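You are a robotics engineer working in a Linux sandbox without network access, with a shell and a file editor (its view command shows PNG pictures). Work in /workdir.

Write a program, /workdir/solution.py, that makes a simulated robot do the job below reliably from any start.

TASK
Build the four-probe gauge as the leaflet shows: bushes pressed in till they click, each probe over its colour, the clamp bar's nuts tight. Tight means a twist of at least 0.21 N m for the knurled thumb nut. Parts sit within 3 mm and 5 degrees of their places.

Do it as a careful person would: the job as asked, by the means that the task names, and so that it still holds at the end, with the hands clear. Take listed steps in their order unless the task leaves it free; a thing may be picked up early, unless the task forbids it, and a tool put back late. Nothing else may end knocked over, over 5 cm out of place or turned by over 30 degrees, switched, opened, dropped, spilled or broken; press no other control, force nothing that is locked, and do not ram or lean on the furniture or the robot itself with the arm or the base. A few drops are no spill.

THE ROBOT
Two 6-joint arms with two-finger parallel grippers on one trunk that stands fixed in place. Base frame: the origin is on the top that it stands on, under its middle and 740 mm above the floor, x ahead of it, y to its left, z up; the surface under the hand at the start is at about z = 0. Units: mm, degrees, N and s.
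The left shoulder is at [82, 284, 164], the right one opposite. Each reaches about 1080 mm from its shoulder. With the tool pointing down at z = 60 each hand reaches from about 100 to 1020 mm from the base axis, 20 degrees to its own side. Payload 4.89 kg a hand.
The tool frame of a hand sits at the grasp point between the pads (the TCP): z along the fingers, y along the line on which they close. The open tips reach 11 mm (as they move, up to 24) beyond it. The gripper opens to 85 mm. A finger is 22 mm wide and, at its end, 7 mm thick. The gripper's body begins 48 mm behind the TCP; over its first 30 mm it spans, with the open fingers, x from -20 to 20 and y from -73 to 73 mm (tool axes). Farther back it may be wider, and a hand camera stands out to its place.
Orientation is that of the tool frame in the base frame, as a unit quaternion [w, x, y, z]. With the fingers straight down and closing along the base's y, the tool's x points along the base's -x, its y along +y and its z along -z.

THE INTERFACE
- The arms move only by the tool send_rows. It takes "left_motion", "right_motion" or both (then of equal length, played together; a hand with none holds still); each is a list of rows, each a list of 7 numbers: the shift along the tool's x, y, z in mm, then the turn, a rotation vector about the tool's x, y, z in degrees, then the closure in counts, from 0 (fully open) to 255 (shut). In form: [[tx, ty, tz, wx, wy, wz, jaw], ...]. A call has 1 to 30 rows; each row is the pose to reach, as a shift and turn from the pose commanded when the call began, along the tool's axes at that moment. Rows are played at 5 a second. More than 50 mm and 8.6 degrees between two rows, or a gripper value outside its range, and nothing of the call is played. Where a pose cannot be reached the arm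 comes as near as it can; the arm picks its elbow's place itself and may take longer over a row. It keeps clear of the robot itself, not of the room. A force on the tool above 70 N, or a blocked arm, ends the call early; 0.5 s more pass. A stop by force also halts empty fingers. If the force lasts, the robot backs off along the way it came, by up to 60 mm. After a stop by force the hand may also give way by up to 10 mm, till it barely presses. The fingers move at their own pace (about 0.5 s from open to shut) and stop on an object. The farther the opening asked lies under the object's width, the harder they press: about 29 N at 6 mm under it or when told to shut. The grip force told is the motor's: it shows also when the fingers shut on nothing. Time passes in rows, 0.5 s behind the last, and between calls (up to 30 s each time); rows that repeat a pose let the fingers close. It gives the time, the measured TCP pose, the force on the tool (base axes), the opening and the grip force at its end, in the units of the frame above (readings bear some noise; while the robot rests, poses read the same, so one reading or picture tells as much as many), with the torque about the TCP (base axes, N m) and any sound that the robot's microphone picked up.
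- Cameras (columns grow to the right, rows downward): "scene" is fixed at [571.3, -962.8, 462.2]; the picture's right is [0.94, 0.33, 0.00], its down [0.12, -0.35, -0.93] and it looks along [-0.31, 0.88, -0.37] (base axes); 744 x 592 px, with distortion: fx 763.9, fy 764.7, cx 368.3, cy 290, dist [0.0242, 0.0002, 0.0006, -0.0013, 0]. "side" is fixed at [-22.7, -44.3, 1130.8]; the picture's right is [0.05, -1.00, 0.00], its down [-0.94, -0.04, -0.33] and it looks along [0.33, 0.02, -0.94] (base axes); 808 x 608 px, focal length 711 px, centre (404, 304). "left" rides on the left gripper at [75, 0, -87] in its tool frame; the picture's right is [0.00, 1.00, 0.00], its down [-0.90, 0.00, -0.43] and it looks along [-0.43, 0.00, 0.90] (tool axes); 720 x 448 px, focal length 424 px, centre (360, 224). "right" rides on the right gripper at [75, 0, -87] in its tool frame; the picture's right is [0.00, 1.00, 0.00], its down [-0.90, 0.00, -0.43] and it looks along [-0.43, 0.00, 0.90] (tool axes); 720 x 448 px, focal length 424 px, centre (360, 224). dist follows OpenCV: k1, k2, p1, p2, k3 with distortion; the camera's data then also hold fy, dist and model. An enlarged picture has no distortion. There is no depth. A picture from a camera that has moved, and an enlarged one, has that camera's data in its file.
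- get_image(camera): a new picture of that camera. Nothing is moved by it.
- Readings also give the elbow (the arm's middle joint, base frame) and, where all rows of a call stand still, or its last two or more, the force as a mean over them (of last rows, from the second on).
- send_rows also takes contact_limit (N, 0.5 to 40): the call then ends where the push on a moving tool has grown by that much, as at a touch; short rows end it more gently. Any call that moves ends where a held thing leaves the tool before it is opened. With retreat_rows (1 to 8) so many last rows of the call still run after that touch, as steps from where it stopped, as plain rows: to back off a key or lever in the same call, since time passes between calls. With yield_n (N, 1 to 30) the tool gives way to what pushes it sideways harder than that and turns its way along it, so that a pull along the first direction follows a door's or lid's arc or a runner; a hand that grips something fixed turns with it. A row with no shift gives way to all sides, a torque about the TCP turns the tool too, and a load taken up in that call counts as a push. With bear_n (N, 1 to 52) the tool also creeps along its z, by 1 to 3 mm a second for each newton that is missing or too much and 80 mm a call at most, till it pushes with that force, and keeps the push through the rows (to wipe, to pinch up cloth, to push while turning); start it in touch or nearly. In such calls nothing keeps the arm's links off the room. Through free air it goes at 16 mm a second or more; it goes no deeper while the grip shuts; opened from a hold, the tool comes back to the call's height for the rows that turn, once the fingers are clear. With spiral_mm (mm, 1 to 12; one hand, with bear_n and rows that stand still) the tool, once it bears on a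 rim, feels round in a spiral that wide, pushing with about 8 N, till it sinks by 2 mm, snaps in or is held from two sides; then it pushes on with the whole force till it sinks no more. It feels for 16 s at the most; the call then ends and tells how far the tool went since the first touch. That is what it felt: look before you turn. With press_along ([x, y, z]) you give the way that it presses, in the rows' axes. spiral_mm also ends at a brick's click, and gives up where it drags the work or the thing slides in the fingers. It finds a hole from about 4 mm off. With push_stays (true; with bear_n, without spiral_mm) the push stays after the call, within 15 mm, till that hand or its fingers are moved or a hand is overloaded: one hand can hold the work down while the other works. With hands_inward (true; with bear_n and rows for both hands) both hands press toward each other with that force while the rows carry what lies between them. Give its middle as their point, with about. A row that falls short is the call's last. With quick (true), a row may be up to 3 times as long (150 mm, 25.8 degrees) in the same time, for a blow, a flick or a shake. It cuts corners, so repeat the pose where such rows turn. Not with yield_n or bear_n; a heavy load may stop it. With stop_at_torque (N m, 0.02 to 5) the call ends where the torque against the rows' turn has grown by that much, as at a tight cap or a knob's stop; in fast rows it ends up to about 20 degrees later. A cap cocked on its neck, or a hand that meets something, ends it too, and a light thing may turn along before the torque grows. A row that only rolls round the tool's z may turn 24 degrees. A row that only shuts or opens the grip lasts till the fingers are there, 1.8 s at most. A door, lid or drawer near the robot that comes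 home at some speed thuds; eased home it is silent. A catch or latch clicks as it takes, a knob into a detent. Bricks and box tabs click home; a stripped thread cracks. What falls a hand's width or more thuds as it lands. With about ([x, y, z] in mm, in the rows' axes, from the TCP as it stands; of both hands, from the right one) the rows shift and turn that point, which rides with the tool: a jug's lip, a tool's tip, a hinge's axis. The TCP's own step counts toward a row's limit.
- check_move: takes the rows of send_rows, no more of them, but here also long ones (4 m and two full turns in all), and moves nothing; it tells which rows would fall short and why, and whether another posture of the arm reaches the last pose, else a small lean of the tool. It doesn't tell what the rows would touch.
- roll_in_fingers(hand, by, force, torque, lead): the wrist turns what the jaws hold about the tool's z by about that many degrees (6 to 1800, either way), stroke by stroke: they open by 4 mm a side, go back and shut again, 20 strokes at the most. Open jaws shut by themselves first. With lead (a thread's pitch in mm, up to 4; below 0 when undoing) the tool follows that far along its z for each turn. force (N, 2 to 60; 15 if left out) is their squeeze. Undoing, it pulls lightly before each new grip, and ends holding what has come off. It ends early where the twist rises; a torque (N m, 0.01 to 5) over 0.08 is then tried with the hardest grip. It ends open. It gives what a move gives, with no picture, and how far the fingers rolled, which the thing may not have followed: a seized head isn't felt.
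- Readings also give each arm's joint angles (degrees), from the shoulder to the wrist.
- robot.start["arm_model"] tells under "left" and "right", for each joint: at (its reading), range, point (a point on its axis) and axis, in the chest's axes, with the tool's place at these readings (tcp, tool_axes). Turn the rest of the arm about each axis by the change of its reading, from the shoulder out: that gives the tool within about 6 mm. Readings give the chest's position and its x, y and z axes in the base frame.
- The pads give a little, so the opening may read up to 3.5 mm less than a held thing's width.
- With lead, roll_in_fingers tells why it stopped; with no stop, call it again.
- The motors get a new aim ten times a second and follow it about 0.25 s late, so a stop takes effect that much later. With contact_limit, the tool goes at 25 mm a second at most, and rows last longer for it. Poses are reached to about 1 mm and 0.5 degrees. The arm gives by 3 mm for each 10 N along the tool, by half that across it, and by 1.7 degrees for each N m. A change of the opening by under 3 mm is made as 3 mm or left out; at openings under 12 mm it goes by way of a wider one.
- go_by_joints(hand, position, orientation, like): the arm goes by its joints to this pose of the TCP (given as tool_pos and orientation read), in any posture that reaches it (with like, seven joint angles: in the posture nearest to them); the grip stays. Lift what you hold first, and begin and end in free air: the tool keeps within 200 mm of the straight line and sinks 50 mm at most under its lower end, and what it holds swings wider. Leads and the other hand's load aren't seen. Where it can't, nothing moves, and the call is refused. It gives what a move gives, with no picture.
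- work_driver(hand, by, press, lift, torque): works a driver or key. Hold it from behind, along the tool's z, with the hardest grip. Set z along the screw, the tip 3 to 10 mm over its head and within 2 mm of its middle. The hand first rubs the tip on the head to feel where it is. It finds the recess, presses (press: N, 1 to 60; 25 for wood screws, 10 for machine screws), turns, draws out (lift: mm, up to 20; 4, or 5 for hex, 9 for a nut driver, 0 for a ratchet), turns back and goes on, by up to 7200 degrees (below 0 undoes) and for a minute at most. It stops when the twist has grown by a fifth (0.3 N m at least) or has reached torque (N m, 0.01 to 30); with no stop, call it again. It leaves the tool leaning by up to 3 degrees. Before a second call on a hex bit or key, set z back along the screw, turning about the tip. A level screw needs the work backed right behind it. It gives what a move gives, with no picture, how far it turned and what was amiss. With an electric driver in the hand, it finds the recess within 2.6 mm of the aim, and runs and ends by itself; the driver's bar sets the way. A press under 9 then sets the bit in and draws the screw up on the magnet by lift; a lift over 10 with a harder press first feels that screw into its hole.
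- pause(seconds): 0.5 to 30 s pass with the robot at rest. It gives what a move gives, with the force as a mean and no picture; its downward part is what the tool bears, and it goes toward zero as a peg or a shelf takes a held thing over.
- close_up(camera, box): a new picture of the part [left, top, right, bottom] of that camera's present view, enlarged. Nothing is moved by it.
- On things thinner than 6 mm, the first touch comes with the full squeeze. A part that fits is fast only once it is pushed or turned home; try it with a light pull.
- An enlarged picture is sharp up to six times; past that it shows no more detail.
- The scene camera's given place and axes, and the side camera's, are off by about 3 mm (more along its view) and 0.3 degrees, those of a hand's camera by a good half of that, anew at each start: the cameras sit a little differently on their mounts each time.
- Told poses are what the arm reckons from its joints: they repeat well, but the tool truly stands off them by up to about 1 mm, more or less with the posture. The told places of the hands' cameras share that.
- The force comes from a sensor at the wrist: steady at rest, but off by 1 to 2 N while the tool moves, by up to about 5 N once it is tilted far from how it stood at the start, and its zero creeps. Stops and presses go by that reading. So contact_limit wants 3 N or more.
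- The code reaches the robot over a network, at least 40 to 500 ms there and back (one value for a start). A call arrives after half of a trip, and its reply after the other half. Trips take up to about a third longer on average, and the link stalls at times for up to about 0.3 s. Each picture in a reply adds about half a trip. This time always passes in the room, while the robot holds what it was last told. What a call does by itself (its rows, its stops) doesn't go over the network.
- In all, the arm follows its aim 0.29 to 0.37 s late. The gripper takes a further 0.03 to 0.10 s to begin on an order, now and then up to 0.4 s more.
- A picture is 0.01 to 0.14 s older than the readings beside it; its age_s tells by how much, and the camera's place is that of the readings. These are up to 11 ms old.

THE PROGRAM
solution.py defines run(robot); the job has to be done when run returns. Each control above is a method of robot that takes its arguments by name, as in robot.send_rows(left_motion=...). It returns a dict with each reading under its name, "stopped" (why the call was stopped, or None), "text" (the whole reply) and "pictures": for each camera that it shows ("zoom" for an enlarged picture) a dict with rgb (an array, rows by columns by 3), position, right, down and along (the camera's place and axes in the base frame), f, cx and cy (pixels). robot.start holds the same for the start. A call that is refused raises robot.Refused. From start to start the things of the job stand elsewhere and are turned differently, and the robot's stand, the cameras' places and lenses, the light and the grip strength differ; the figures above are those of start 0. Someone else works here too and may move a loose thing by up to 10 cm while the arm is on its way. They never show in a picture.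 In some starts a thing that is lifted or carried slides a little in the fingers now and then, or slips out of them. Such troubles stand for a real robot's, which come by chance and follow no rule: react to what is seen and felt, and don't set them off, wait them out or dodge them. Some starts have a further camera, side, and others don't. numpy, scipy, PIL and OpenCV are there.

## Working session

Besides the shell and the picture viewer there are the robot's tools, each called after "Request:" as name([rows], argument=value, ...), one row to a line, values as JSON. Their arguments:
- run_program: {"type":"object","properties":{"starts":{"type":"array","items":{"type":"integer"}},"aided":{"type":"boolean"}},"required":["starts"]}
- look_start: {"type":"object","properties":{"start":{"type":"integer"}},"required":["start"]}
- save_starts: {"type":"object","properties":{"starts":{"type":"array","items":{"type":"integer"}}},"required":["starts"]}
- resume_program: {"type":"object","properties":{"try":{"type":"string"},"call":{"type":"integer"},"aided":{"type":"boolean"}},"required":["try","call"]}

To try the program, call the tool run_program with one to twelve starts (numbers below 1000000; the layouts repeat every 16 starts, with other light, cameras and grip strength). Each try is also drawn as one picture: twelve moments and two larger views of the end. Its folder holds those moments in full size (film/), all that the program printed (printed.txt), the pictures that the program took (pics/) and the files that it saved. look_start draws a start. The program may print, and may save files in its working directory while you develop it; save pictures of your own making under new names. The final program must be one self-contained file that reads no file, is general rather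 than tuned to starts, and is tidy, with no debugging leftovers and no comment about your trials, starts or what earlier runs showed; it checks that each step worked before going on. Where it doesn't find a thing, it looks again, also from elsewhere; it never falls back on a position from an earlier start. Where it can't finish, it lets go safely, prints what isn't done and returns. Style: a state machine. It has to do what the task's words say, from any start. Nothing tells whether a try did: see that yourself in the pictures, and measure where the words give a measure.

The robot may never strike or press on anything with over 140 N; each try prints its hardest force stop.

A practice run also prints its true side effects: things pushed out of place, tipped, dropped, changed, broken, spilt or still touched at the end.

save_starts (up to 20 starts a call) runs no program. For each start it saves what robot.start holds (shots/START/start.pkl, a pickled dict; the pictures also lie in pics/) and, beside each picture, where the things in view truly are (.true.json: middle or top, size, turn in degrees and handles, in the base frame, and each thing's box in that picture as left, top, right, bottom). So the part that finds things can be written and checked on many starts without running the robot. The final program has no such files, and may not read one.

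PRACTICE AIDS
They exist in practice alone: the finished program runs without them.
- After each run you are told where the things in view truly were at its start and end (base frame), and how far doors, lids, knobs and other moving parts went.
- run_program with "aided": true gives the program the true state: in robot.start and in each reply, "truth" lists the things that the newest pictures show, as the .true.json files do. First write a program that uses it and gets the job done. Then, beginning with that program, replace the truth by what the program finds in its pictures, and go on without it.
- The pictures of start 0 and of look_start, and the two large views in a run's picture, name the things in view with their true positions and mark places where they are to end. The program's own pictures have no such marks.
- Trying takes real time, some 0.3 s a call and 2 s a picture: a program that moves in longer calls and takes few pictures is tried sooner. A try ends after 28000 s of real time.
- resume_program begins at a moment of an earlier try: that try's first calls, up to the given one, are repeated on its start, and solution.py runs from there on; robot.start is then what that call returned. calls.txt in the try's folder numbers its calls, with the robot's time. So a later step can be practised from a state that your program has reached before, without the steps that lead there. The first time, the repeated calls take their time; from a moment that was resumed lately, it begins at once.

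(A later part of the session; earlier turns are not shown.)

```bash
cd /workdir && ls && wc -l src/*.py && cat src/g_job.py
```

```text
build.sh
dev
pics
runs
shots
solution.py
src
src_old
start0
v
   199 src/a_geometry.py
   168 src/b_arm.py
   156 src/c_models.py
   533 src/d_vision.py
   202 src/e_motion.py
   279 src/f_plan.py
   535 src/g_job.py
  2072 total
# --------------------------------------------------------------------------------------------
# The job
# --------------------------------------------------------------------------------------------

PRESS_FORCES, NUT_TORQUE = (34.0, 40.0), 0.30
MOST_SETBACKS, MOST_SETBACKS_PER_SLOT = 30, 9
# Where a part is tried when it lands on the rim: slacks along and across the camera's line of sight.
SEARCH_PATTERN = np.array([(0, 0), (1, 0), (-1, 0), (0, 1), (0, -1), (2, 0), (-2, 0), (3, 0), (-3, 0)])


class Bench:
    """What is known to be where."""

    def __init__(self):
        self.fixtures, self.loose, self.slots = {}, [], []

    @property
    def frame(self):
        return self.fixtures[FRAME]

    def seated(self, slot):
        return Thing(slot.shape, lifted(self.frame.pose @ slot.seat, -slot.sunk))

    def fitted(self, but=None):
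        return [self.seated(slot) for slot in self.slots if slot.filled and slot is not but]

    def fixed_solids(self, but=None):
        solids = solids_of(thing for thing in self.fixtures.values() if thing is not but)
        leaflet = self.fixtures.get(LEAFLET)
        if not leaflet:
            solids.append(block(0, 400, -1500, 1500, -200, 0).moved(shift(390, 0, 0) @ turn(Y, -62)))
        elif leaflet is not but:
            solids.append(block(-232, 232, 0, 312, -120, 9).moved(leaflet.pose @ LEAFLET_FACE))
        return solids + solids_of(self.fitted(but))

    def solids(self, but=None):
        """Everything on the table but one thing, or but the part in one slot."""
        return self.fixed_solids(but) + solids_of(thing for thing in self.loose if thing is not but)

    def refit(self, thing, views, doubt=ON_TABLE, reaches=(4, 2, 1.2), least=0.4):
        """Corrects the pose of a fixture if it still lies about there; tells whether it does."""
        trial = thing.on_table()
        if fit(trial, views, self.solids(thing), doubt, reaches, 0.3) < least:
            return False
        thing.pose = trial.pose
        return True

    def locate(self, shape, views):
        """Finds a fixture where it was, or else anywhere on the table; tells whether it did."""
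        old = self.fixtures.get(shape)
        if old and self.refit(old, views):
            return True
        new = find_fixture(shape, views, solids_of(thing for thing in self.fixtures.values() if thing is not old))
        if new:
            if old and shape is FRAME and new.pose[:3, 0] @ old.pose[:3, 0] < 0:
                new.pose = new.pose @ turn(Z, 180)
            self.fixtures[shape] = new
        return bool(new)


class State(enum.Enum):
    WITHDRAW = enum.auto()
    SURVEY = enum.auto()
    CALIBRATE = enum.auto()
    LIST_PARTS = enum.auto()
    CHOOSE = enum.auto()
    EXAMINE = enum.auto()
    PICK = enum.auto()
    LAY_OUT = enum.auto()
    INSERT = enum.auto()
    CONFIRM = enum.auto()
    PRESS = enum.auto()
    INSPECT = enum.auto()
    TIGHTEN = enum.auto()
    RECOVER = enum.auto()
    FINISH = enum.auto()


class Job:
    """Each state is a method that does its step, checks it and gives the next state."""

    def __init__(self, robot):
        self.body, self.bench = Body(robot), Bench()
        self.planner = Planner(self.body, self.bench)
        self.views, self.calibrated, self.inspected = [], False, False
        self.slot = self.part = self.grip = None
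        self.setbacks = self.vain_surveys = self.lay_outs = 0

    def run(self, state=State.WITHDRAW):
        while state:
            try:
                state = getattr(self, state.name.lower())()
            except (Trouble, ValueError, IndexError, cv2.error) as trouble:
                print(f"{state.name.lower()}: {trouble}")
                self.setbacks += 1
                if self.slot:
                    self.slot.setbacks += 1
                if state is State.FINISH:
                    return
                spent = self.setbacks > MOST_SETBACKS or self.slot and self.slot.setbacks > MOST_SETBACKS_PER_SLOT
                state = State.FINISH if spent else State.RECOVER

    # ----- helpers

    def open_slots(self, shape=None):
        """The empty slots of the step that is due; with a shape, those for that part."""
        due = next(slot for slot in self.bench.slots if not slot.done).shape.kind
        return [slot for slot in self.bench.slots
                if not slot.filled and slot.shape.kind == due and shape in (None, slot.shape)]

    def holder(self):
        return next((arm for arm in self.body.arms if arm.load), None)

    def holds(self, arm):
        return -4.0 < arm.opening - self.grip.width < 3.0 and arm.squeeze > 6

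    def check_grip(self, arm):
        if not self.holds(arm):
            name, arm.load = arm.load.shape.name, None
            raise Trouble(f"the {name} is not in the fingers")

    def look_round(self, points, solids, count, height=None, distance=0.0, arms=None):
        """Pictures of some points from different sides."""
        for arm in arms or self.body.nearest_first(points.mean(0)):
            poses = self.planner.viewpoints(arm, points, solids, count, distance)
            if len(poses) == count:
                views = []
                for pose in poses:
                    self.body.travel(arm, pose, self.bench.solids())
                    views.append(self.body.look(arm, points.mean(0), height))
                return views
        raise Trouble("no hand can get a view of the place")

    def follow_frame(self, views):
        """Corrects the frame's pose, if the pictures show enough of it."""
        bench = self.bench
        shown = spots_shown(bench.frame, views, bench.solids(bench.frame))
        if shown > 30 and not bench.refit(bench.frame, views, (2, 2, 0.3, 0, 0, 1), least=0.3):
            raise Trouble("the frame is not where it was")

    def measure_load(self, arm):
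        """Pictures the held part and corrects how it sits in the fingers."""
        taken, shape = self.grip.load.moved(arm.pose), arm.load.shape
        windows = [(None, None)]
        if shape is not BAR:
            tip = taken.at + shape.tip * taken.axis
            windows = [((taken.at + tip) / 2, shape.top - shape.tip + 40)]
            windows += [(taken.at, 42), (tip, 42)] * (shape.kind == "probe")
        views = [self.body.look(arm, target, height, True) for target, height in windows]
        seen, slid = fit_load(taken, views, self.bench.solids())
        arm.load = seen.moved(inverse(arm.pose))
        if slid:
            self.grip.load = arm.load

    def on_stud(self, arm):
        """Whether the stud holds the nut in the fingers from two sides."""
        start, held = lifted(arm.commanded, 0.7), True
        for sign in (1, -1):
            self.body.glide(arm, [start])
            held = held and self.body.creep(arm, shift(*3.6 * sign * self.bench.frame.pose[:3, 0]) @ start, 0.3, 4)
        self.body.glide(arm, [start])
        return held

    def let_go(self, arm):
        self.body.set_jaw(arm, self.grip.width + RELEASE)
        arm.load = None
        self.body.glide(arm, [lifted(arm.commanded, 20)], 8)
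        self.body.rise(arm)

    def put_down(self, arm):
        """Lays the held part on the free table and gives it."""
        body, bench = self.body, self.bench
        rest = self.planner.lay_out(arm, arm.load, self.grip.width, bench.solids(), 0.7 * self.slot.setbacks)
        if rest is None:
            raise Trouble(f"there is no free place for the {arm.load.shape.name}")
        body.travel(arm, lifted(rest, 20), bench.solids())
        self.check_grip(arm)
        body.creep(arm, rest, 1.5, 5)
        bench.loose.append(arm.load.moved(arm.pose))
        self.let_go(arm)
        return bench.loose[-1]

    def free_hands(self):
        """Lifts the hands out of the work; only a part that is held as planned comes along."""
        for arm in self.body.arms:
            if arm.load and not self.holds(arm):
                arm.load = None
            top = raised(arm.commanded, arm.opening, arm.load)
            if top[2, 3] > arm.commanded[2, 3] + 2:
                if not arm.load and arm.jaw < arm.opening - 3:
                    self.body.set_jaw(arm, arm.opening + 5)
                if self.body.creep(arm, top, 5, 25) and arm.load:
                    self.let_go(arm)

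    def depth_in(self, slot, views):
        """How far below its seat the pictures show a slot's part; None if it is not in the slot."""
        seat, solids, results = self.bench.frame.pose @ slot.seat, self.bench.solids(slot), []
        for depth in np.arange(slot.travel, -1, -3.75):
            thing = Thing(slot.shape, lifted(seat, -depth))
            agreement = fit(thing, views, solids, (1, 1, 3, 2, 2, 0), (3, 1.5, 1), 0.3)
            *aside, depth = seat[:3, 3] - thing.at
            if (agreement > 0.4 and np.abs(aside).max() < 2.2 and -2.4 < depth < slot.travel + 3.5
                    and angle_between(thing.axis, Z) < 8):
                results.append((agreement, depth))
        return max(results)[1] if results else None

    def look_into(self, slot):
        """Looks at a slot, if need be from more sides, and gives the depth of its part or None."""
        bench, views = self.bench, []
        arms = sorted(self.body.arms, key=lambda arm: -gap_between(arm.pose, self.body.parking(arm))[0])
        for count in (1, 2):
            views += self.look_round(bench.seated(slot).skin[::3], bench.solids(slot), count,
                                     None if slot.shape is BAR else 150, arms=arms)
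            self.follow_frame(views)
            depth = self.depth_in(slot, views)
            if depth is not None:
                return depth
        return None

    # ----- states

    def withdraw(self):
        """The hands start under the shelf, so they first come straight back."""
        for arm in self.body.arms:
            x, y, z = arm.pose[:3, 3]
            self.body.glide(arm, line_between(arm.commanded, shift(min(x, 350), y, min(z, 300)) @ FINGERS_DOWN, 20))
        return State.SURVEY

    def survey(self):
        """Pictures the whole table and finds the large things on it."""
        body, bench = self.body, self.bench
        self.views = []
        for arm in sorted(body.arms, key=lambda arm: gap_between(arm.pose, body.parking(arm))[0], reverse=True):
            lanes = (330, 170, 20) if arm.side > 0 else (-430, -270, -110)
            poses = [shift(365, y, 250) @ FINGERS_DOWN for y in lanes]
            poses += [shift(280, y, 240) @ FINGERS_DOWN @ turn(Y, 17) for y in lanes[::-1]]
            for pose in poses:
                if self.vain_surveys:
                    aside = shift(*body.chance.uniform(-60, 60, 2), 0) @ pose @ turn(Z, body.chance.uniform(-90, 90))
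                    pose = aside if body.leeway(arm, aside[None], FULL_OPENING, bench.solids())[0] > 3 else pose
                body.travel(arm, raised(pose, FULL_OPENING), bench.solids())
                self.views.append(body.look(arm))
            if arm.white is None:
                arm.white = table_white(self.views[-len(poses):])
        self.vain_surveys += 1
        bench.loose = []
        for shape in (FRAME, BUSH_BOARD, BAR_BOARD, LEAFLET):
            bench.locate(shape, self.views)
            if shape not in bench.fixtures and (shape is FRAME or self.vain_surveys < 3):
                raise Trouble(f"the {shape.name} is not in the pictures")
        return State.LIST_PARTS if self.calibrated else State.CALIBRATE

    def calibrate(self):
        """Looks at the frame from all round: that tells how the cameras sit, and the probes' colours."""
        bench = self.bench
        for arm in self.body.arms[::-1]:
            views = []
            for side in (-15, 15):
                under_beam = carry(bench.frame.pose, [(x, side, 30) for x in HOLES])
                views += self.look_round(under_beam, bench.solids(), 2, distance=290, arms=[arm])
            self.views += views
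            mount, frame = arm.mount, bench.frame.on_table()
            if fit(frame, views, bench.solids(bench.frame), ON_TABLE, (6, 3, 1.5, 1), 0.3, (2, 2, 2.5, 0.2, 0.2, 0.2)) < 0.45:
                arm.mount = mount
                raise Trouble("the frame does not fit the pictures")
            bench.frame.pose = frame.pose
        colours = read_patches(bench.frame, self.views, bench.solids())
        if not colours:
            raise Trouble("the colours on the frame cannot be read")
        bench.slots, self.calibrated = slots_for(colours), True
        for thing in bench.fixtures.values():
            bench.refit(thing, self.views)
        return State.LIST_PARTS

    def list_parts(self):
        """Finds the parts that are still to be fitted."""
        bench = self.bench
        wanted = [slot.shape for slot in bench.slots if not slot.filled]
        if BAR in wanted:
            wanted.remove(BAR)
            bench.loose = list(filter(None, [find_bar(self.views, bench.solids())]))
        bench.loose += find_parts(wanted, self.views, bench.solids())
        self.views = []
        for slot, part in itertools.product(bench.slots, list(bench.loose)):
            if (part.shape is slot.shape and not slot.filled and part.axis[2] > 0.98
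                    and np.linalg.norm(part.at - bench.seated(slot).at) < 4):
                slot.filled = True
                bench.loose.remove(part)
        return State.CHOOSE

    def choose(self):
        """Decides what comes next, in the leaflet's order."""
        bench = self.bench
        self.slot = next((slot for slot in bench.slots if slot.filled and not slot.done), None)
        if self.slot:
            return State.CONFIRM
        if all(slot.done for slot in bench.slots):
            return State.FINISH
        slots = self.open_slots()
        if slots[0].shape is BAR and not self.inspected:
            return State.INSPECT
        parts = [part for part in bench.loose if any(part.shape is slot.shape for slot in slots)]
        self.slot = slots[0]
        if not parts:
            tried = [slot for slot in slots if slot.tried]
            if not tried:
                raise Trouble(f"no {slots[0].shape.name} is in the pictures")
            self.slot = min(tried, key=lambda slot: slot.setbacks)
            return State.CONFIRM
        self.vain_surveys, unrest = 0, sum(slot.setbacks for slot in slots)
        self.part = max(parts, key=lambda part: clearance(bench.solids(part), part.at[None] + 8 * Z)
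                        + 0.3 * part.at[2] + 15 * unrest * self.body.chance.random())
        self.slot = self.open_slots(self.part.shape)[0]
        return State.EXAMINE

    def examine(self):
        """Measures the chosen part and all that is near it from close by."""
        bench, part = self.bench, self.part
        if part.shape is BAR:
            found = find_bar(self.look_round(part.skin[::9], bench.solids(part), 3), bench.solids(part), part.pose)
            if not found:
                raise Trouble("the clamp bar is not where it was")
            part.pose = found.pose
            return State.PICK
        head = part.solids[0].skin()
        views = self.look_round(head, bench.solids(part), 3, 130)
        for thing in bench.fixtures.values():
            if clearance(thing.solids, head, enough=60) < 50:
                bench.refit(thing, views, (1, 1, 0.1, 0, 0, 0.3), (2, 1.2))
        near = [other for other in bench.loose if other is not part and other.shape is not BAR
                and np.linalg.norm(other.at - part.at) < 65]
        for thing in [part] + near + [part] * bool(near):
            reach = 40 if thing is part else 12
            found = find_parts([thing.shape], views, bench.solids(thing), thing.at[:2] + [[-reach], [reach]], [thing])
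            if found:
                thing.pose = found[0].pose
            elif thing is part:
                raise Trouble(f"the {part.shape.name} is not where it was")
        return State.PICK

    def pick(self):
        body, bench, part = self.body, self.bench, self.part
        self.grip = grip = self.planner.grasp(part, self.open_slots(part.shape), 0.7 * self.slot.setbacks)
        if not grip:
            raise Trouble(f"the fingers find no room at the {part.shape.name}")
        arm = grip.arm
        body.travel(arm, grip.hover, bench.solids(), grip.opening)
        view = body.look(arm, part.at, None if part.shape is BAR else 100)
        seen = Thing(part.shape, part.pose)
        if (fit(seen, [view], bench.solids(part), (0.7, 0.7, 0.7, 1, 1, 0), (4, 2, 1), 0.01) < 0.3
                or np.linalg.norm(seen.at - part.at) > 3):
            raise Trouble(f"the {part.shape.name} is not where it was")
        goal = shift(*(seen.at - part.at) * (1, 1, 0)) @ grip.pose
        back = shift(*unit(grip.hover[:3, 3] - grip.pose[:3, 3]) * 24) @ goal
        body.glide(arm, [back], 10)
        if body.creep(arm, goal, 1.5, 6):
            if gap_between(arm.pose, goal)[0] > 3:
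                raise Trouble(f"the fingers met something beside the {part.shape.name}")
            body.glide(arm, [lifted(arm.commanded, 1.0)])
        body.set_jaw(arm, grip.narrowest - 8)
        grip.width = np.clip(arm.opening, grip.narrowest, grip.width)
        arm.load = self.planner.as_held(seen, arm.pose)
        grip.load = arm.load = arm.load.moved(shift(*(grip.load.at - arm.load.at) * Y))
        self.check_grip(arm)
        bench.loose.remove(part)
        if body.creep(arm, lifted(arm.commanded, 40), 4, 25):
            raise Trouble(f"the {part.shape.name} does not come up freely")
        self.check_grip(arm)
        return State.INSERT if grip.direct else State.LAY_OUT

    def lay_out(self):
        """Puts the held part down where it can be taken in a better way."""
        self.part = self.put_down(self.holder())
        self.lay_outs += 1
        if self.lay_outs > 2:
            raise Trouble(f"the {self.part.shape.name} has been laid out again and again")
        return State.EXAMINE

    def insert(self):
        """Brings the held part over its slot, measures both and lowers it in."""
        body, bench, arm = self.body, self.bench, self.holder()
        slots, plan = self.open_slots(arm.load.shape), None

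        def tool_at(height, aside=(0, 0)):
            pose = lifted(bench.frame.pose @ plan.seat @ inverse(arm.load.pose), height)
            across = unit(pose[:3, 1] * (1, 1, 0))
            return shift(*aside[0] * np.cross(across, Z) + aside[1] * across) @ pose

        def measure(earlier_views):
            self.check_grip(arm)
            view = body.look(arm, bench.seated(plan.slot).at)
            self.follow_frame(earlier_views + [view])
            self.measure_load(arm)
            return [view]

        def sits_as_planned(mm, degrees):
            return np.all(np.less(gap_between(planned, arm.load.pose), (mm, degrees)))

        for _ in range(3):
            planned = arm.load.pose
            plan = self.planner.placement(arm, arm.load, self.grip.width, slots, bench.solids())
            if not plan:
                self.grip.direct = False
                return State.LAY_OUT
            self.slot, slots = plan.slot, [plan.slot]
            body.travel(arm, raised(tool_at(plan.slot.stroke + 14), arm.opening, arm.load), bench.solids())
            views = measure([])
            if sits_as_planned(1.2, 3):
                break
        if not sits_as_planned(6, 8):
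            raise Trouble(f"the {arm.load.shape.name} does not sit still in the fingers")
        stroke = plan.slot.stroke
        entered, plan.slot.tried = min(7.0, stroke / 2, stroke - plan.drop - 2.5), True
        # Where a probe binds it is let go to slide in by itself, since a push would prise its bush loose.
        push = 4 if plan.slot.shape.kind == "probe" else 10
        body.heard()
        for aside in SEARCH_PATTERN * plan.slot.slack:
            body.glide(arm, [tool_at(stroke + 10)], 15)
            measure(views)
            if not sits_as_planned(10, 10):
                raise Trouble(f"the {arm.load.shape.name} has slid in the fingers")
            body.glide(arm, [tool_at(stroke + 4, aside)], 5, 2)
            touched = body.creep(arm, tool_at(max(stroke - 12, plan.drop - 2), aside), 1.0, 7)
            if not touched and stroke - 12 > plan.drop:
                body.creep(arm, tool_at(plan.drop - 0.5, aside), 1.5, push)
            plan.slot.jammed |= body.heard("pop")
            if (stroke - (arm.pose[2, 3] - tool_at(0)[2, 3]) > entered
                    and (arm.load.shape is not NUT or self.on_stud(arm))):
                break
            body.glide(arm, [lifted(arm.commanded, 6)], 5)
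        else:
            self.grip.direct = arm.load.shape is BAR
            raise Trouble(f"the {plan.slot.name} does not go in")
        self.let_go(arm)
        plan.slot.jammed |= body.heard("pop")
        plan.slot.filled, self.lay_outs = True, 0
        return State.CONFIRM

    def confirm(self):
        """Looks whether the part that was let go sits in its slot."""
        slot = self.slot
        depth = self.look_into(slot)
        slot.filled = depth is not None
        if not slot.filled:
            slot.sunk = 0.0
            raise Trouble(f"the {slot.name} is not in its place")
        slot.sunk = np.clip(depth, 0, slot.sunk)
        if slot.shape is NUT:
            return State.TIGHTEN
        if slot.shape is BUSH or slot.jammed and slot.shape is not BAR:
            return State.PRESS
        slot.done = True
        return State.CHOOSE

    def press(self):
        """Presses a bush home with the shut fingers; if its probe has prised it loose, through that."""
        body, bench, slot = self.body, self.bench, self.slot
        top = carry(bench.frame.pose @ slot.seat, (slot.shape.top - slot.travel) * Z)
        arm, home = self.planner.upright(top, 0, bench.solids(slot))
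        body.travel(arm, lifted(home, 7), bench.solids(), 0)
        body.heard()
        for force in PRESS_FORCES:
            body.creep(arm, lifted(home, -18), 1.0, force)
            body.glide(arm, [lifted(home, 7)], 5)
            if body.heard("snap", "click"):
                break
        else:
            body.creep(arm, lifted(home, -4), 0.5, 4)
            if arm.pose[2, 3] > home[2, 3] + 0.7:
                raise Trouble(f"the {slot.name} did not click")
        slot.sunk, slot.done, slot.jammed = slot.travel, True, False
        body.rise(arm)
        return State.CHOOSE

    def inspect(self):
        """Looks the probes over once more before the bar covers them."""
        bench, self.inspected = self.bench, True
        slots = [slot for slot in bench.slots if slot.shape.kind == "probe"]
        views = self.look_round(np.array([bench.seated(slot).at + 10 * Z for slot in slots]), bench.solids(), 2, 200)
        self.follow_frame(views)
        for slot in slots:
            slot.done = self.depth_in(slot, views) is not None
        return State.CHOOSE

    def tighten(self):
        """Runs a nut down its stud till the twist is reached; one that has jammed is eased first."""
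        body, bench, slot, opening = self.body, self.bench, self.slot, 40
        arm, pose = self.planner.upright(bench.seated(slot).at - 3.2 * Z, opening, bench.solids(slot), 60)
        body.travel(arm, lifted(pose, 20), bench.solids(), opening)
        if body.creep(arm, pose, 2.0, 6):
            raise Trouble(f"the fingers met something beside the {slot.name}")
        depth, tight = slot.sunk, False
        if slot.jammed:
            depth += body.roll(arm, -360, 2 * NUT_TORQUE, THREAD_PITCH)[0]
            body.set_jaw(arm, opening)
        for _ in range(6):
            turns = (slot.travel + 2.5 - depth) / THREAD_PITCH
            if tight or turns < 0.2 or arm.opening < 10:
                break
            advance, tight = body.roll(arm, min(360 * turns, 1800), NUT_TORQUE, THREAD_PITCH)
            depth += advance
            slot.sunk = np.clip(depth, 0, slot.travel)
        body.rise(arm)
        if not tight:
            raise Trouble(f"the {slot.name} did not come tight")
        slot.jammed = depth < slot.travel - 1 and (self.look_into(slot) or 0) < slot.travel - 1
        if slot.jammed:
            raise Trouble(f"the {slot.name} has jammed above the bar")
        slot.sunk, slot.done = slot.travel, True
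        return State.CHOOSE

    def recover(self):
        """After a setback the job goes on from a fresh look: at the frame alone if a part is held."""
        self.free_hands()
        bench, arm = self.bench, self.holder()
        if not arm:
            return State.SURVEY
        views = self.look_round(bench.frame.skin[::29], bench.solids(bench.frame), 2, distance=270, arms=[arm])
        if not bench.locate(FRAME, views):
            raise Trouble("the frame is not in the pictures")
        return State.INSERT if self.grip.direct else State.LAY_OUT

    def finish(self):
        """Tells what is not done, puts down what is held and takes the hands away."""
        undone = [slot.name for slot in self.bench.slots if not slot.done] if self.bench.slots else ["everything"]
        print("not done: " + ", ".join(undone) if undone else "the gauge is built")
        self.free_hands()
        if self.holder():
            self.put_down(self.holder())
        for arm in sorted(self.body.arms, key=lambda arm: arm.pose[2, 3]):
            self.body.park(arm, self.bench.solids())


def run(robot):
    Job(robot).run()
```

```bash
cd /workdir && cat src/b_arm.py src/e_motion.py && cat dev/lg.sh && cat build.sh
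```

```text
# --------------------------------------------------------------------------------------------
# The robot's body
# --------------------------------------------------------------------------------------------

UPPER_ARM, FOREARM, WRIST_SIDE, WRIST_LINK, WRIST_TO_TCP = 425.0, 392.0, 134.0, 100.0, 242.0
FULL_OPENING = 85.0
PAD_HALF_WIDTH, PAD_LENGTH = 11.0, 37.5
FINGERS_DOWN = turn(Y, 180)

TABLE = block(-600, 1200, -1500, 1500, -200, 0)
TRUNK = [post(0, 0, 52, 0, 80, "black"), block(-120, 74, -29, 29, 70, 107, "black"),
         rod((-5, 0, 105), (-160, 0, 900), 22)]
WALL_AND_SHELF = [block(645, 900, -1500, 1500, 0, 1500), block(385, 900, -1500, 1500, 650, 1500),
                  block(0, 330, -1500, 1500, 0, 100).moved(shift(385, 0, 660) @ turn(Y, 28))]


def tip_reach(opening):
    """How far the finger tips stand out beyond the TCP."""
    return np.sqrt(57.15 ** 2 - (opening / 2 - 5.1) ** 2) - 32.95


def finger_points(opening):
    """Points on the skin of both fingers, in the tool frame."""
    profile = ((0, 7.5), (3, 8.7), (6, 10.6), (9, 13), (15, 13), (22, 13), (29, 13), (36, 14))
    return np.array([(x, side * (opening / 2 + out), tip_reach(opening) - height)
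                     for side in (-1, 1) for height, thickness in profile for out in (0, thickness)
                     for x in np.linspace(-PAD_HALF_WIDTH, PAD_HALF_WIDTH, 5)])


def hand_spheres(opening, fingers=False):
    """Middles and radii of spheres that cover the hand, or that behind its fingers, in the tool frame."""
    g, top = opening / 2, tip_reach(opening) - PAD_LENGTH
    links = [(g + 6, top - 14, 15), (g + 18, top - 15, 15), (g / 2 + 34, top / 2 - 42, 20),
             (g / 2 + 12, top / 2 - 42, 20), (52, -72, 22), (20, -72, 24)]
    balls = [(0, side * y, z, r) for side in (-1, 1) for y, z, r in links]
    balls += [(0, 0, z, 41) for z in (-110, -135, -160, -185)]
    balls += [(84, 0, -97, 24), (58, 0, -112, 16), (-44, 0, -108, 20), (-44, 0, -90, 20)]
    balls = np.array(balls + [(0, side * (g + 5), 10, 30) for side in (-1, 1) if fingers], float)
    return balls[:, :3], balls[:, 3]


def hand_cover(opening, load=None):
    """Spheres and points for the whole hand, with the fingers open or shut, and for what it holds."""
    middles, radii = hand_spheres(opening)
    points = np.vstack([finger_points(opening), finger_points(10)] + ([load.skin] if load else []))
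    return np.vstack([middles, points]), np.r_[radii, np.zeros(len(points))]


def hand_blinds(opening):
    """Solids for the parts of the hand that stand in its own camera's view."""
    g, tip = opening / 2, tip_reach(opening)
    blinds = [block(-38, 38, -45, 45, -200, -72)]
    for s in (-1, 1):
        blinds += [block(-11, 11, s * g, s * (g + 7.5), tip - 39, tip),
                   block(-8, 8, s * (g + 6), s * (g + 14), tip - 39, tip - 2),
                   block(-20, 20, s * (g - 6), s * (g + 34), -75, tip - 38)]
    return blinds


class Arm:
    """Kinematics and the known state of one arm."""

    # Each link runs between two joints of the skeleton and is covered by so many spheres.
    LINKS = ((0, 1, 66, 3), (1, 2, 62, 4), (3, 4, 54, 9), (5, 6, 60, 4), (7, 8, 44, 10),
             (9, 10, 42, 5), (11, 12, 42, 4), (13, 14, 42, 4))
    RADII = np.concatenate([[radius] * count for _, _, radius, count in LINKS]).astype(float)
    ROOT, FORE, WRIST = slice(0, 16), slice(20, 28), slice(30, None)

    def __init__(self, name, start):
        model = start["arm_model"][name]
        self.name, self.side = name, 1.0 if name == "left" else -1.0
        self.shoulder = np.add(model["point"][0], start["chest position"])
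        self.limits = np.array(model["range"], float)[[0, 1, 3, 4, 5, 6]] + [6, -6]
        self.limits[1, 0], self.limits[4] = -50, (22, 158)
        self.read(start)
        self.commanded, self.jaw, self.load = self.pose, FULL_OPENING, None
        picture = start["pictures"][name]
        camera = shift(*picture["position"])
        camera[:3, :3] = Rotation.from_matrix(
            np.column_stack([picture[key] for key in ("right", "down", "along")])).as_matrix()
        self.mount = inverse(self.pose) @ camera
        self.focal, self.picture_size = picture["f"], np.array(picture["rgb"].shape[1::-1])
        self.white = None

    def read(self, reply):
        w, x, y, z = reply[self.name + "_orientation"]
        self.pose = shift(*reply[self.name + "_tool_pos"])
        self.pose[:3, :3] = Rotation.from_quat([x, y, z, w]).as_matrix()
        self.angles = np.array(reply[self.name + "_joint angles"], float)[[0, 1, 3, 4, 5, 6]]
        self.opening = reply[self.name + "_finger_gap"]
        self.squeeze = reply[self.name + "_finger_force"]

    def solve(self, poses):
        """Joint angles for tool poses; NaN where the arm cannot take the pose."""
        s, z = self.side, poses[..., :3, 2]
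        wrist = poses[..., :3, 3] - WRIST_TO_TCP * z - self.shoulder
        with np.errstate(invalid="ignore"):
            swing = np.arctan2(wrist[..., 1], wrist[..., 0]) + s * np.arcsin(
                WRIST_SIDE / np.hypot(wrist[..., 0], wrist[..., 1]))
            ahead = np.stack([np.cos(swing), np.sin(swing), 0 * swing], -1)
            across = np.cross(Z, ahead)
            link = unit(np.cross(z, across))
            end = wrist - WRIST_LINK * link
            out, up = np.sum(end * ahead, -1), end[..., 2]
            far = np.hypot(out, up)
            elbow = np.pi - np.arccos((UPPER_ARM ** 2 + FOREARM ** 2 - far ** 2) / (2 * UPPER_ARM * FOREARM))
            lift = np.arctan2(out, up) - np.arccos(
                (UPPER_ARM ** 2 + far ** 2 - FOREARM ** 2) / (2 * UPPER_ARM * far))
            bend = lift + elbow + np.arctan2(link[..., 2], np.sum(link * ahead, -1))
            twist = np.arccos(-s * np.sum(z * across, -1))
            roll = s * np.arctan2(-np.sum(poses[..., :3, 1] * link, -1), -np.sum(poses[..., :3, 0] * link, -1))
            angles = np.degrees(np.stack([-s * swing, lift, elbow, bend, twist, roll], -1))
            angles[..., 3] = (angles[..., 3] + 80) % 360 - 80
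            within = np.all((angles > self.limits[:, 0]) & (angles < self.limits[:, 1]), -1)
        return np.where(within[..., None], angles, np.nan)

    def skeleton(self, angles):
        """The tool's pose and the ends of the links for joint angles."""
        s, (swing, lift, elbow, bend, twist, roll) = self.side, np.moveaxis(np.radians(angles)[..., None], -2, 0)
        ahead = np.cos(swing) * X - s * np.sin(swing) * Y
        across = np.cross(Z, ahead)
        inward = -s * across
        knee = self.shoulder + UPPER_ARM * (np.sin(lift) * ahead + np.cos(lift) * Z)
        end = knee + FOREARM * (np.sin(lift + elbow) * ahead + np.cos(lift + elbow) * Z)
        link = np.cos(bend - lift - elbow) * ahead + np.sin(bend - lift - elbow) * Z
        wrist = end + WRIST_SIDE * inward + WRIST_LINK * link
        z = np.cos(twist) * inward + np.sin(twist) * np.cross(across, link)
        x = -np.cos(roll) * link + np.sin(s * roll) * np.cross(z, link)
        pose = np.zeros(x.shape[:-1] + (4, 4))
        pose[..., :3, :] = np.stack([x, np.cross(z, x), z, wrist + WRIST_TO_TCP * z], -1)
        pose[..., 3, 3] = 1
        root = self.shoulder + 0 * x
        joints = [root - 120 * Z, root + 10 * Z, root + 150 * inward, root + 138 * inward, knee + 138 * inward,
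                  knee + 150 * inward, knee + 10 * inward, knee + 7 * inward, end + 7 * inward,
                  end - 15 * inward, end + WRIST_SIDE * inward, wrist - 122 * link, wrist,
                  wrist - 20 * z, wrist + 80 * z]
        return pose, joints

    def spheres(self, angles):
        """The tool's pose and the middles of the spheres that cover the links."""
        pose, joints = self.skeleton(angles)
        middles = [joints[a] + share * (joints[b] - joints[a])
                   for a, b, _, count in self.LINKS for share in np.linspace(0, 1, count)]
        return pose, np.stack(middles, -2)

    def solids(self, angles, grow=0.0):
        """The links and the hand at these joint angles, made thicker by grow."""
        pose, joints = self.skeleton(angles)
        solids = []
        for a, b, radius, _ in self.LINKS:
            beyond = (0.9 * radius + grow) * unit(joints[b] - joints[a])
            solids.append(rod(joints[a] - beyond, joints[b] + beyond, radius + grow))
        hand = [block(-22, 22, -75, 75, -100, 24), block(-58, 104, -40, 40, -200, -78)]
        return solids + [solid.moved(pose) for solid in hand]

    def room(self, angles, solids):
        """Least gap between the links and the solids, or between the hand and the arm itself."""
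        pose, middles = self.spheres(angles)
        gap = clearance(solids, middles[..., 8:, :], self.RADII[8:])
        hand, hand_radii = hand_spheres(FULL_OPENING / 2, True)
        hand = carry(pose, hand)
        for near, near_radii, far in ((hand, hand_radii, self.ROOT), (hand, hand_radii, self.FORE),
                                      (middles[..., self.WRIST, :], self.RADII[self.WRIST], self.ROOT)):
            apart = np.linalg.norm(near[..., :, None, :] - middles[..., None, far, :], axis=-1)
            gap = np.minimum(gap, (apart - near_radii[:, None] - self.RADII[far]).min((-1, -2)))
        return gap


# --------------------------------------------------------------------------------------------
# Moving
# --------------------------------------------------------------------------------------------

LEVEL = 158.0  # Hands travel with their lowest point above this height, clear of all the work.
HAND_GAP, LINK_GAP, ARM_GAP, CARRY_GAP = 4.0, 24.0, 38.0, 22.0


def raised(poses, opening, load=None):
    """Poses moved straight up, as far as needed, to the travelling level."""
    points, radii = hand_cover(opening, load)
    return lifted(poses, np.maximum(LEVEL - (carry(poses, points)[..., 2] - radii).min(-1), 0))


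class Body:
    """Both arms: their moves, grips and pictures. One arm works while the other is parked."""

    def __init__(self, robot):
        self.robot, self.sounds = robot, []
        self.arms = [Arm(name, robot.start) for name in ("left", "right")]
        self.chance = np.random.default_rng(0)

    def other(self, arm):
        return self.arms[arm is self.arms[0]]

    def nearest_first(self, point):
        return sorted(self.arms, key=lambda arm: np.linalg.norm(arm.shoulder - point))

    @staticmethod
    def parking(arm):
        return shift(320, 610 * arm.side, 270) @ FINGERS_DOWN

    def leeway(self, arm, poses, opening, solids, neighbour=None):
        """By how much hand and links keep more than a safe distance; below 0 they do not.

        neighbour are the other arm's joint angles, if it is not parked.
        """
        other, angles = self.other(arm), arm.solve(poses)
        beside = other.solids(other.solve(self.parking(other)) if neighbour is None else neighbour, ARM_GAP - LINK_GAP)
        room = solids + [TABLE] + WALL_AND_SHELF + TRUNK
        valid, result = ~np.isnan(angles[..., 0]), np.full(poses.shape[:-2], -np.inf)
        if valid.any():
            middles, radii = hand_spheres(opening, True)
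            middles = carry(poses[valid], middles)
            result[valid] = np.minimum.reduce([clearance(room, middles[:, :-2], radii[:-2], 20) - HAND_GAP,
                                               clearance(TRUNK, middles[:, -2:], radii[-2:]),
                                               clearance(beside, middles, radii) - LINK_GAP,
                                               arm.room(angles[valid], room + beside) - LINK_GAP])
        return result

    def access(self, arm, poses, opening, solids, load=None):
        """The least leeway on the way straight down to each pose from the travelling level."""
        tops = raised(poses, opening, load)
        ways = np.stack([poses + share * (tops - poses) for share in (0, 0.2, 0.5, 1)])
        return self.leeway(arm, ways, opening, solids).min(0)

    def call(self, control, **arguments):
        try:
            reply = getattr(self.robot, control)(**arguments)
        except self.robot.Refused as refusal:
            raise Trouble(f"{control} was refused: {refusal}") from None
        for arm in self.arms:
            if arm.name + "_tool_pos" in reply:
                arm.read(reply)
        self.sounds.append(str(reply.get("heard") or ""))
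        return reply

    def heard(self, *words):
        """Whether one of these sounds came since this was last asked."""
        sounds, self.sounds = " ".join(self.sounds), []
        return any(word in sounds for word in words)

    def play(self, arm, poses, **options):
        """Sends one call's rows; gives why it was stopped, if it was."""
        counts = float(np.clip(255 * (1 - arm.jaw / FULL_OPENING), 0, 255))
        rows = [np.concatenate(step_between(arm.commanded, pose)).tolist() + [counts] for pose in poses]
        stopped = self.call("send_rows", **{arm.name + "_motion": rows}, **options)["stopped"]
        arm.commanded = arm.pose if stopped else poses[-1]
        return stopped

    def set_jaw(self, arm, opening):
        arm.jaw = min(opening, FULL_OPENING)
        self.play(arm, [arm.commanded] * 4)

    def glide(self, arm, poses, mm=40.0, degrees=7.2):
        """Follows a path through free air, easing in and out."""
        poses = np.concatenate([[arm.commanded], poses])
        effort = [max(*np.divide(gap_between(a, b), (mm, degrees)), 1e-6) for a, b in zip(poses, poses[1:])]
        effort = np.r_[0, np.cumsum(effort)]
        calls = int(np.ceil(effort[-1] / 24))
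        count = int(np.ceil(effort[-1] / calls)) + 2
        pace = np.minimum(1, np.minimum(np.arange(1, count + 1), np.arange(count, 0, -1)) / 3 + 0.17)
        for call in range(calls):
            marks = (call + np.cumsum(pace) / pace.sum()) * effort[-1] / calls
            places = np.interp(marks, effort, np.arange(len(poses)) * (1 - 1e-9))
            rows = [pose_between(poses[int(place)], poses[int(place) + 1], place % 1) for place in places]
            stopped = self.play(arm, rows + rows[-1:])
            if stopped or np.any(np.greater(gap_between(arm.commanded, arm.pose), (8, 4))):
                arm.commanded = arm.pose
                raise Trouble(f"the {arm.name} arm's move ended early: {stopped or 'it fell short'}")
            # Rows count from a pose that is never told, so its estimate follows the readings.
            arm.commanded = pose_between(arm.commanded, arm.pose, 0.3)

    def creep(self, arm, goal, step, limit):
        """Goes straight to the goal by short rows; tells whether a touch ended the move."""
        start = arm.commanded
        poses, way = line_between(start, goal, step, 2.0), goal[:3, 3] - start[:3, 3]
        for first in range(0, len(poses), 30):
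            if self.play(arm, poses[first:first + 30], contact_limit=limit):
                on_line = pose_between(start, goal, (arm.pose[:3, 3] - start[:3, 3]) @ way / max(way @ way, 1e-6))
                if np.all(np.less(gap_between(on_line, arm.pose), (3, 2))):
                    arm.commanded = on_line
                return True
        return False

    def roll(self, arm, degrees, torque, pitch):
        """Turns what is between the fingers along a thread: how many mm, and whether it came tight."""
        reply = self.call("roll_in_fingers", hand=arm.name, by=float(degrees), torque=torque,
                          lead=float(np.copysign(pitch, degrees)))
        arm.commanded, arm.jaw = arm.pose, arm.opening
        rolled = np.copysign(reply["fingers rolled"], degrees)
        return rolled / 360 * pitch, "rose to the torque" in (reply["stopped"] or "")

    def rise(self, arm):
        top = raised(arm.commanded, arm.opening, arm.load)
        if top[2, 3] > arm.commanded[2, 3] + 2:
            self.glide(arm, [top], 25)

    def route(self, arm, goal, opening, solids):
        """A path by the joints from above where the arm is to the goal, round whatever is in the way."""
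        top = raised(arm.commanded, arm.opening, arm.load)
        start, end = arm.solve(top), arm.solve(goal)
        if np.isnan(start[0]):
            start = arm.angles.copy()
        start[5] += 360 * np.round((arm.angles[5] - start[5]) / 360)
        neighbour = self.other(arm).angles
        points, radii = hand_cover(opening, arm.load)

        def safety(poses):
            cover = carry(poses, points)
            return np.minimum.reduce([self.leeway(arm, poses, opening, solids, neighbour),
                                      (cover[..., 2] - radii).min(-1) - LEVEL + 4,
                                      clearance(solids, cover, radii, 20) - 8])

        least = np.clip(safety(np.array([top, goal])).min(), -30, 0) - 3
        for spread in np.linspace(0, 1, 250) ** 0.7 if not np.isnan(end[0]) else ():
            bulge = spread * self.chance.normal(size=6) * (35, 25, 30, 45, 30, 40)
            count = int(np.max(np.abs(end - start) + 2 * np.abs(bulge)) / 3) + 3
            shares = np.linspace(0, 1, count)[1:, None]
            poses = arm.skeleton(start + shares * (end - start) + np.sin(np.pi * shares) * bulge)[0]
            if safety(poses).min() > least:
                return poses
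        raise Trouble(f"no way is free for the {arm.name} arm")

    def lowered(self, arm, path, goal, solids):
        """A path let down as far as leaves ample room, so that a load that slips does not fall far."""
        points, radii = hand_cover(arm.opening, arm.load)
        path = np.concatenate([raised(arm.commanded, arm.opening, arm.load)[None], path])
        trials = lifted(path, -np.arange(10.0, 151.0, 10.0)[:, None])
        free = clearance(solids + [TABLE.moved(shift(0, 0, 35))], carry(trials, points), radii) > CARRY_GAP
        depths = 10.0 * np.cumprod(free & (self.leeway(arm, trials, arm.opening, solids) > 3), 0).sum(0)
        depths[[0, -1]] = np.minimum(depths[[0, -1]], path[[0, -1], 2, 3] - (arm.commanded[2, 3], goal[2, 3]))
        apart = np.linalg.norm(path[:, None, :2, 3] - path[:, :2, 3], axis=-1)
        return lifted(path, -(depths + 0.8 * np.maximum(apart - 40, 0)).min(1))

    def park(self, arm, solids):
        if gap_between(arm.pose, self.parking(arm))[0] > 10:
            self.rise(arm)
            self.glide(arm, self.route(arm, self.parking(arm), arm.opening, solids))

    def travel(self, arm, goal, solids, opening=FULL_OPENING):
        """Straight up, over to the goal and straight down to it; empty fingers take the opening."""
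        self.park(self.other(arm), solids)
        if arm.load:
            path = self.route(arm, raised(goal, arm.opening, arm.load), arm.opening, solids)
            path = self.lowered(arm, path, goal, solids)
            if path[0, 2, 3] > arm.commanded[2, 3] + 2:
                self.glide(arm, path[:1], 25)
        else:
            self.rise(arm)
            arm.jaw = min(opening, FULL_OPENING)
            path = self.route(arm, raised(goal, arm.jaw), arm.jaw, solids)
        self.glide(arm, path)
        if path[-1, 2, 3] > goal[2, 3] + 0.5:
            self.glide(arm, [goal], 20)

    def look(self, arm, target=None, height=None, at_load=False):
        """A picture from the hand; with height an enlarged one, of so many mm round the target."""
        camera = arm.pose @ arm.mount
        spot = Z * camera[2, 3] / max(-camera[2, 2], 0.6) if target is None else carry(inverse(camera), target)
        if height is None:
            picture = self.call("get_image", camera=arm.name)["pictures"][arm.name]
        else:
            size = arm.picture_size
            half = size / 2 * np.clip(height * arm.focal / spot[2] / size[1], 0.17, 0.95)
            middle = np.clip(spot[:2] / spot[2] * arm.focal + size / 2, half, size - half)
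            box = np.round(np.r_[middle - half, middle + half]).astype(int).tolist()
            picture = self.call("close_up", camera=arm.name, box=box)["pictures"]["zoom"]
        other = self.other(arm)
        own = hand_blinds(arm.opening) + (arm.load.solids if arm.load and not at_load else [])
        blinds = [solid.moved(arm.pose) for solid in own] + arm.solids(arm.angles)[:3]
        return View(picture, arm, blinds + other.solids(other.angles) + TRUNK, spot[2])
#!/bin/bash
# lg.sh run from to
grep -v "STATE choose" /workdir/runs/$1/log.txt | sed 's/: the force on the tool changed.*HEARD/ HEARD/;s/: the force on the tool changed.*//' | cut -c1-200 | awk -v a=$2 -v b=$3 -F'[][]' '{split($2,x," "); if (x[1]>=a && x[1]<=b) print}'
#!/bin/bash
# build.sh final | dev ["extra python"]
cd /workdir
python3 - "$@" <<'P'
import glob,sys
s='\n\n\n'.join(open(f).read().strip('\n') for f in sorted(glob.glob('src/*.py')))+'\n'
if sys.argv[1]=='dev': s+=open('dev/devwrap.py').read()+'\n'+'\n'.join(sys.argv[2:])+'\n'
compile(s,'solution.py','exec'); open('solution.py','w').write(s); print(len(s.splitlines()),'lines')
P
```

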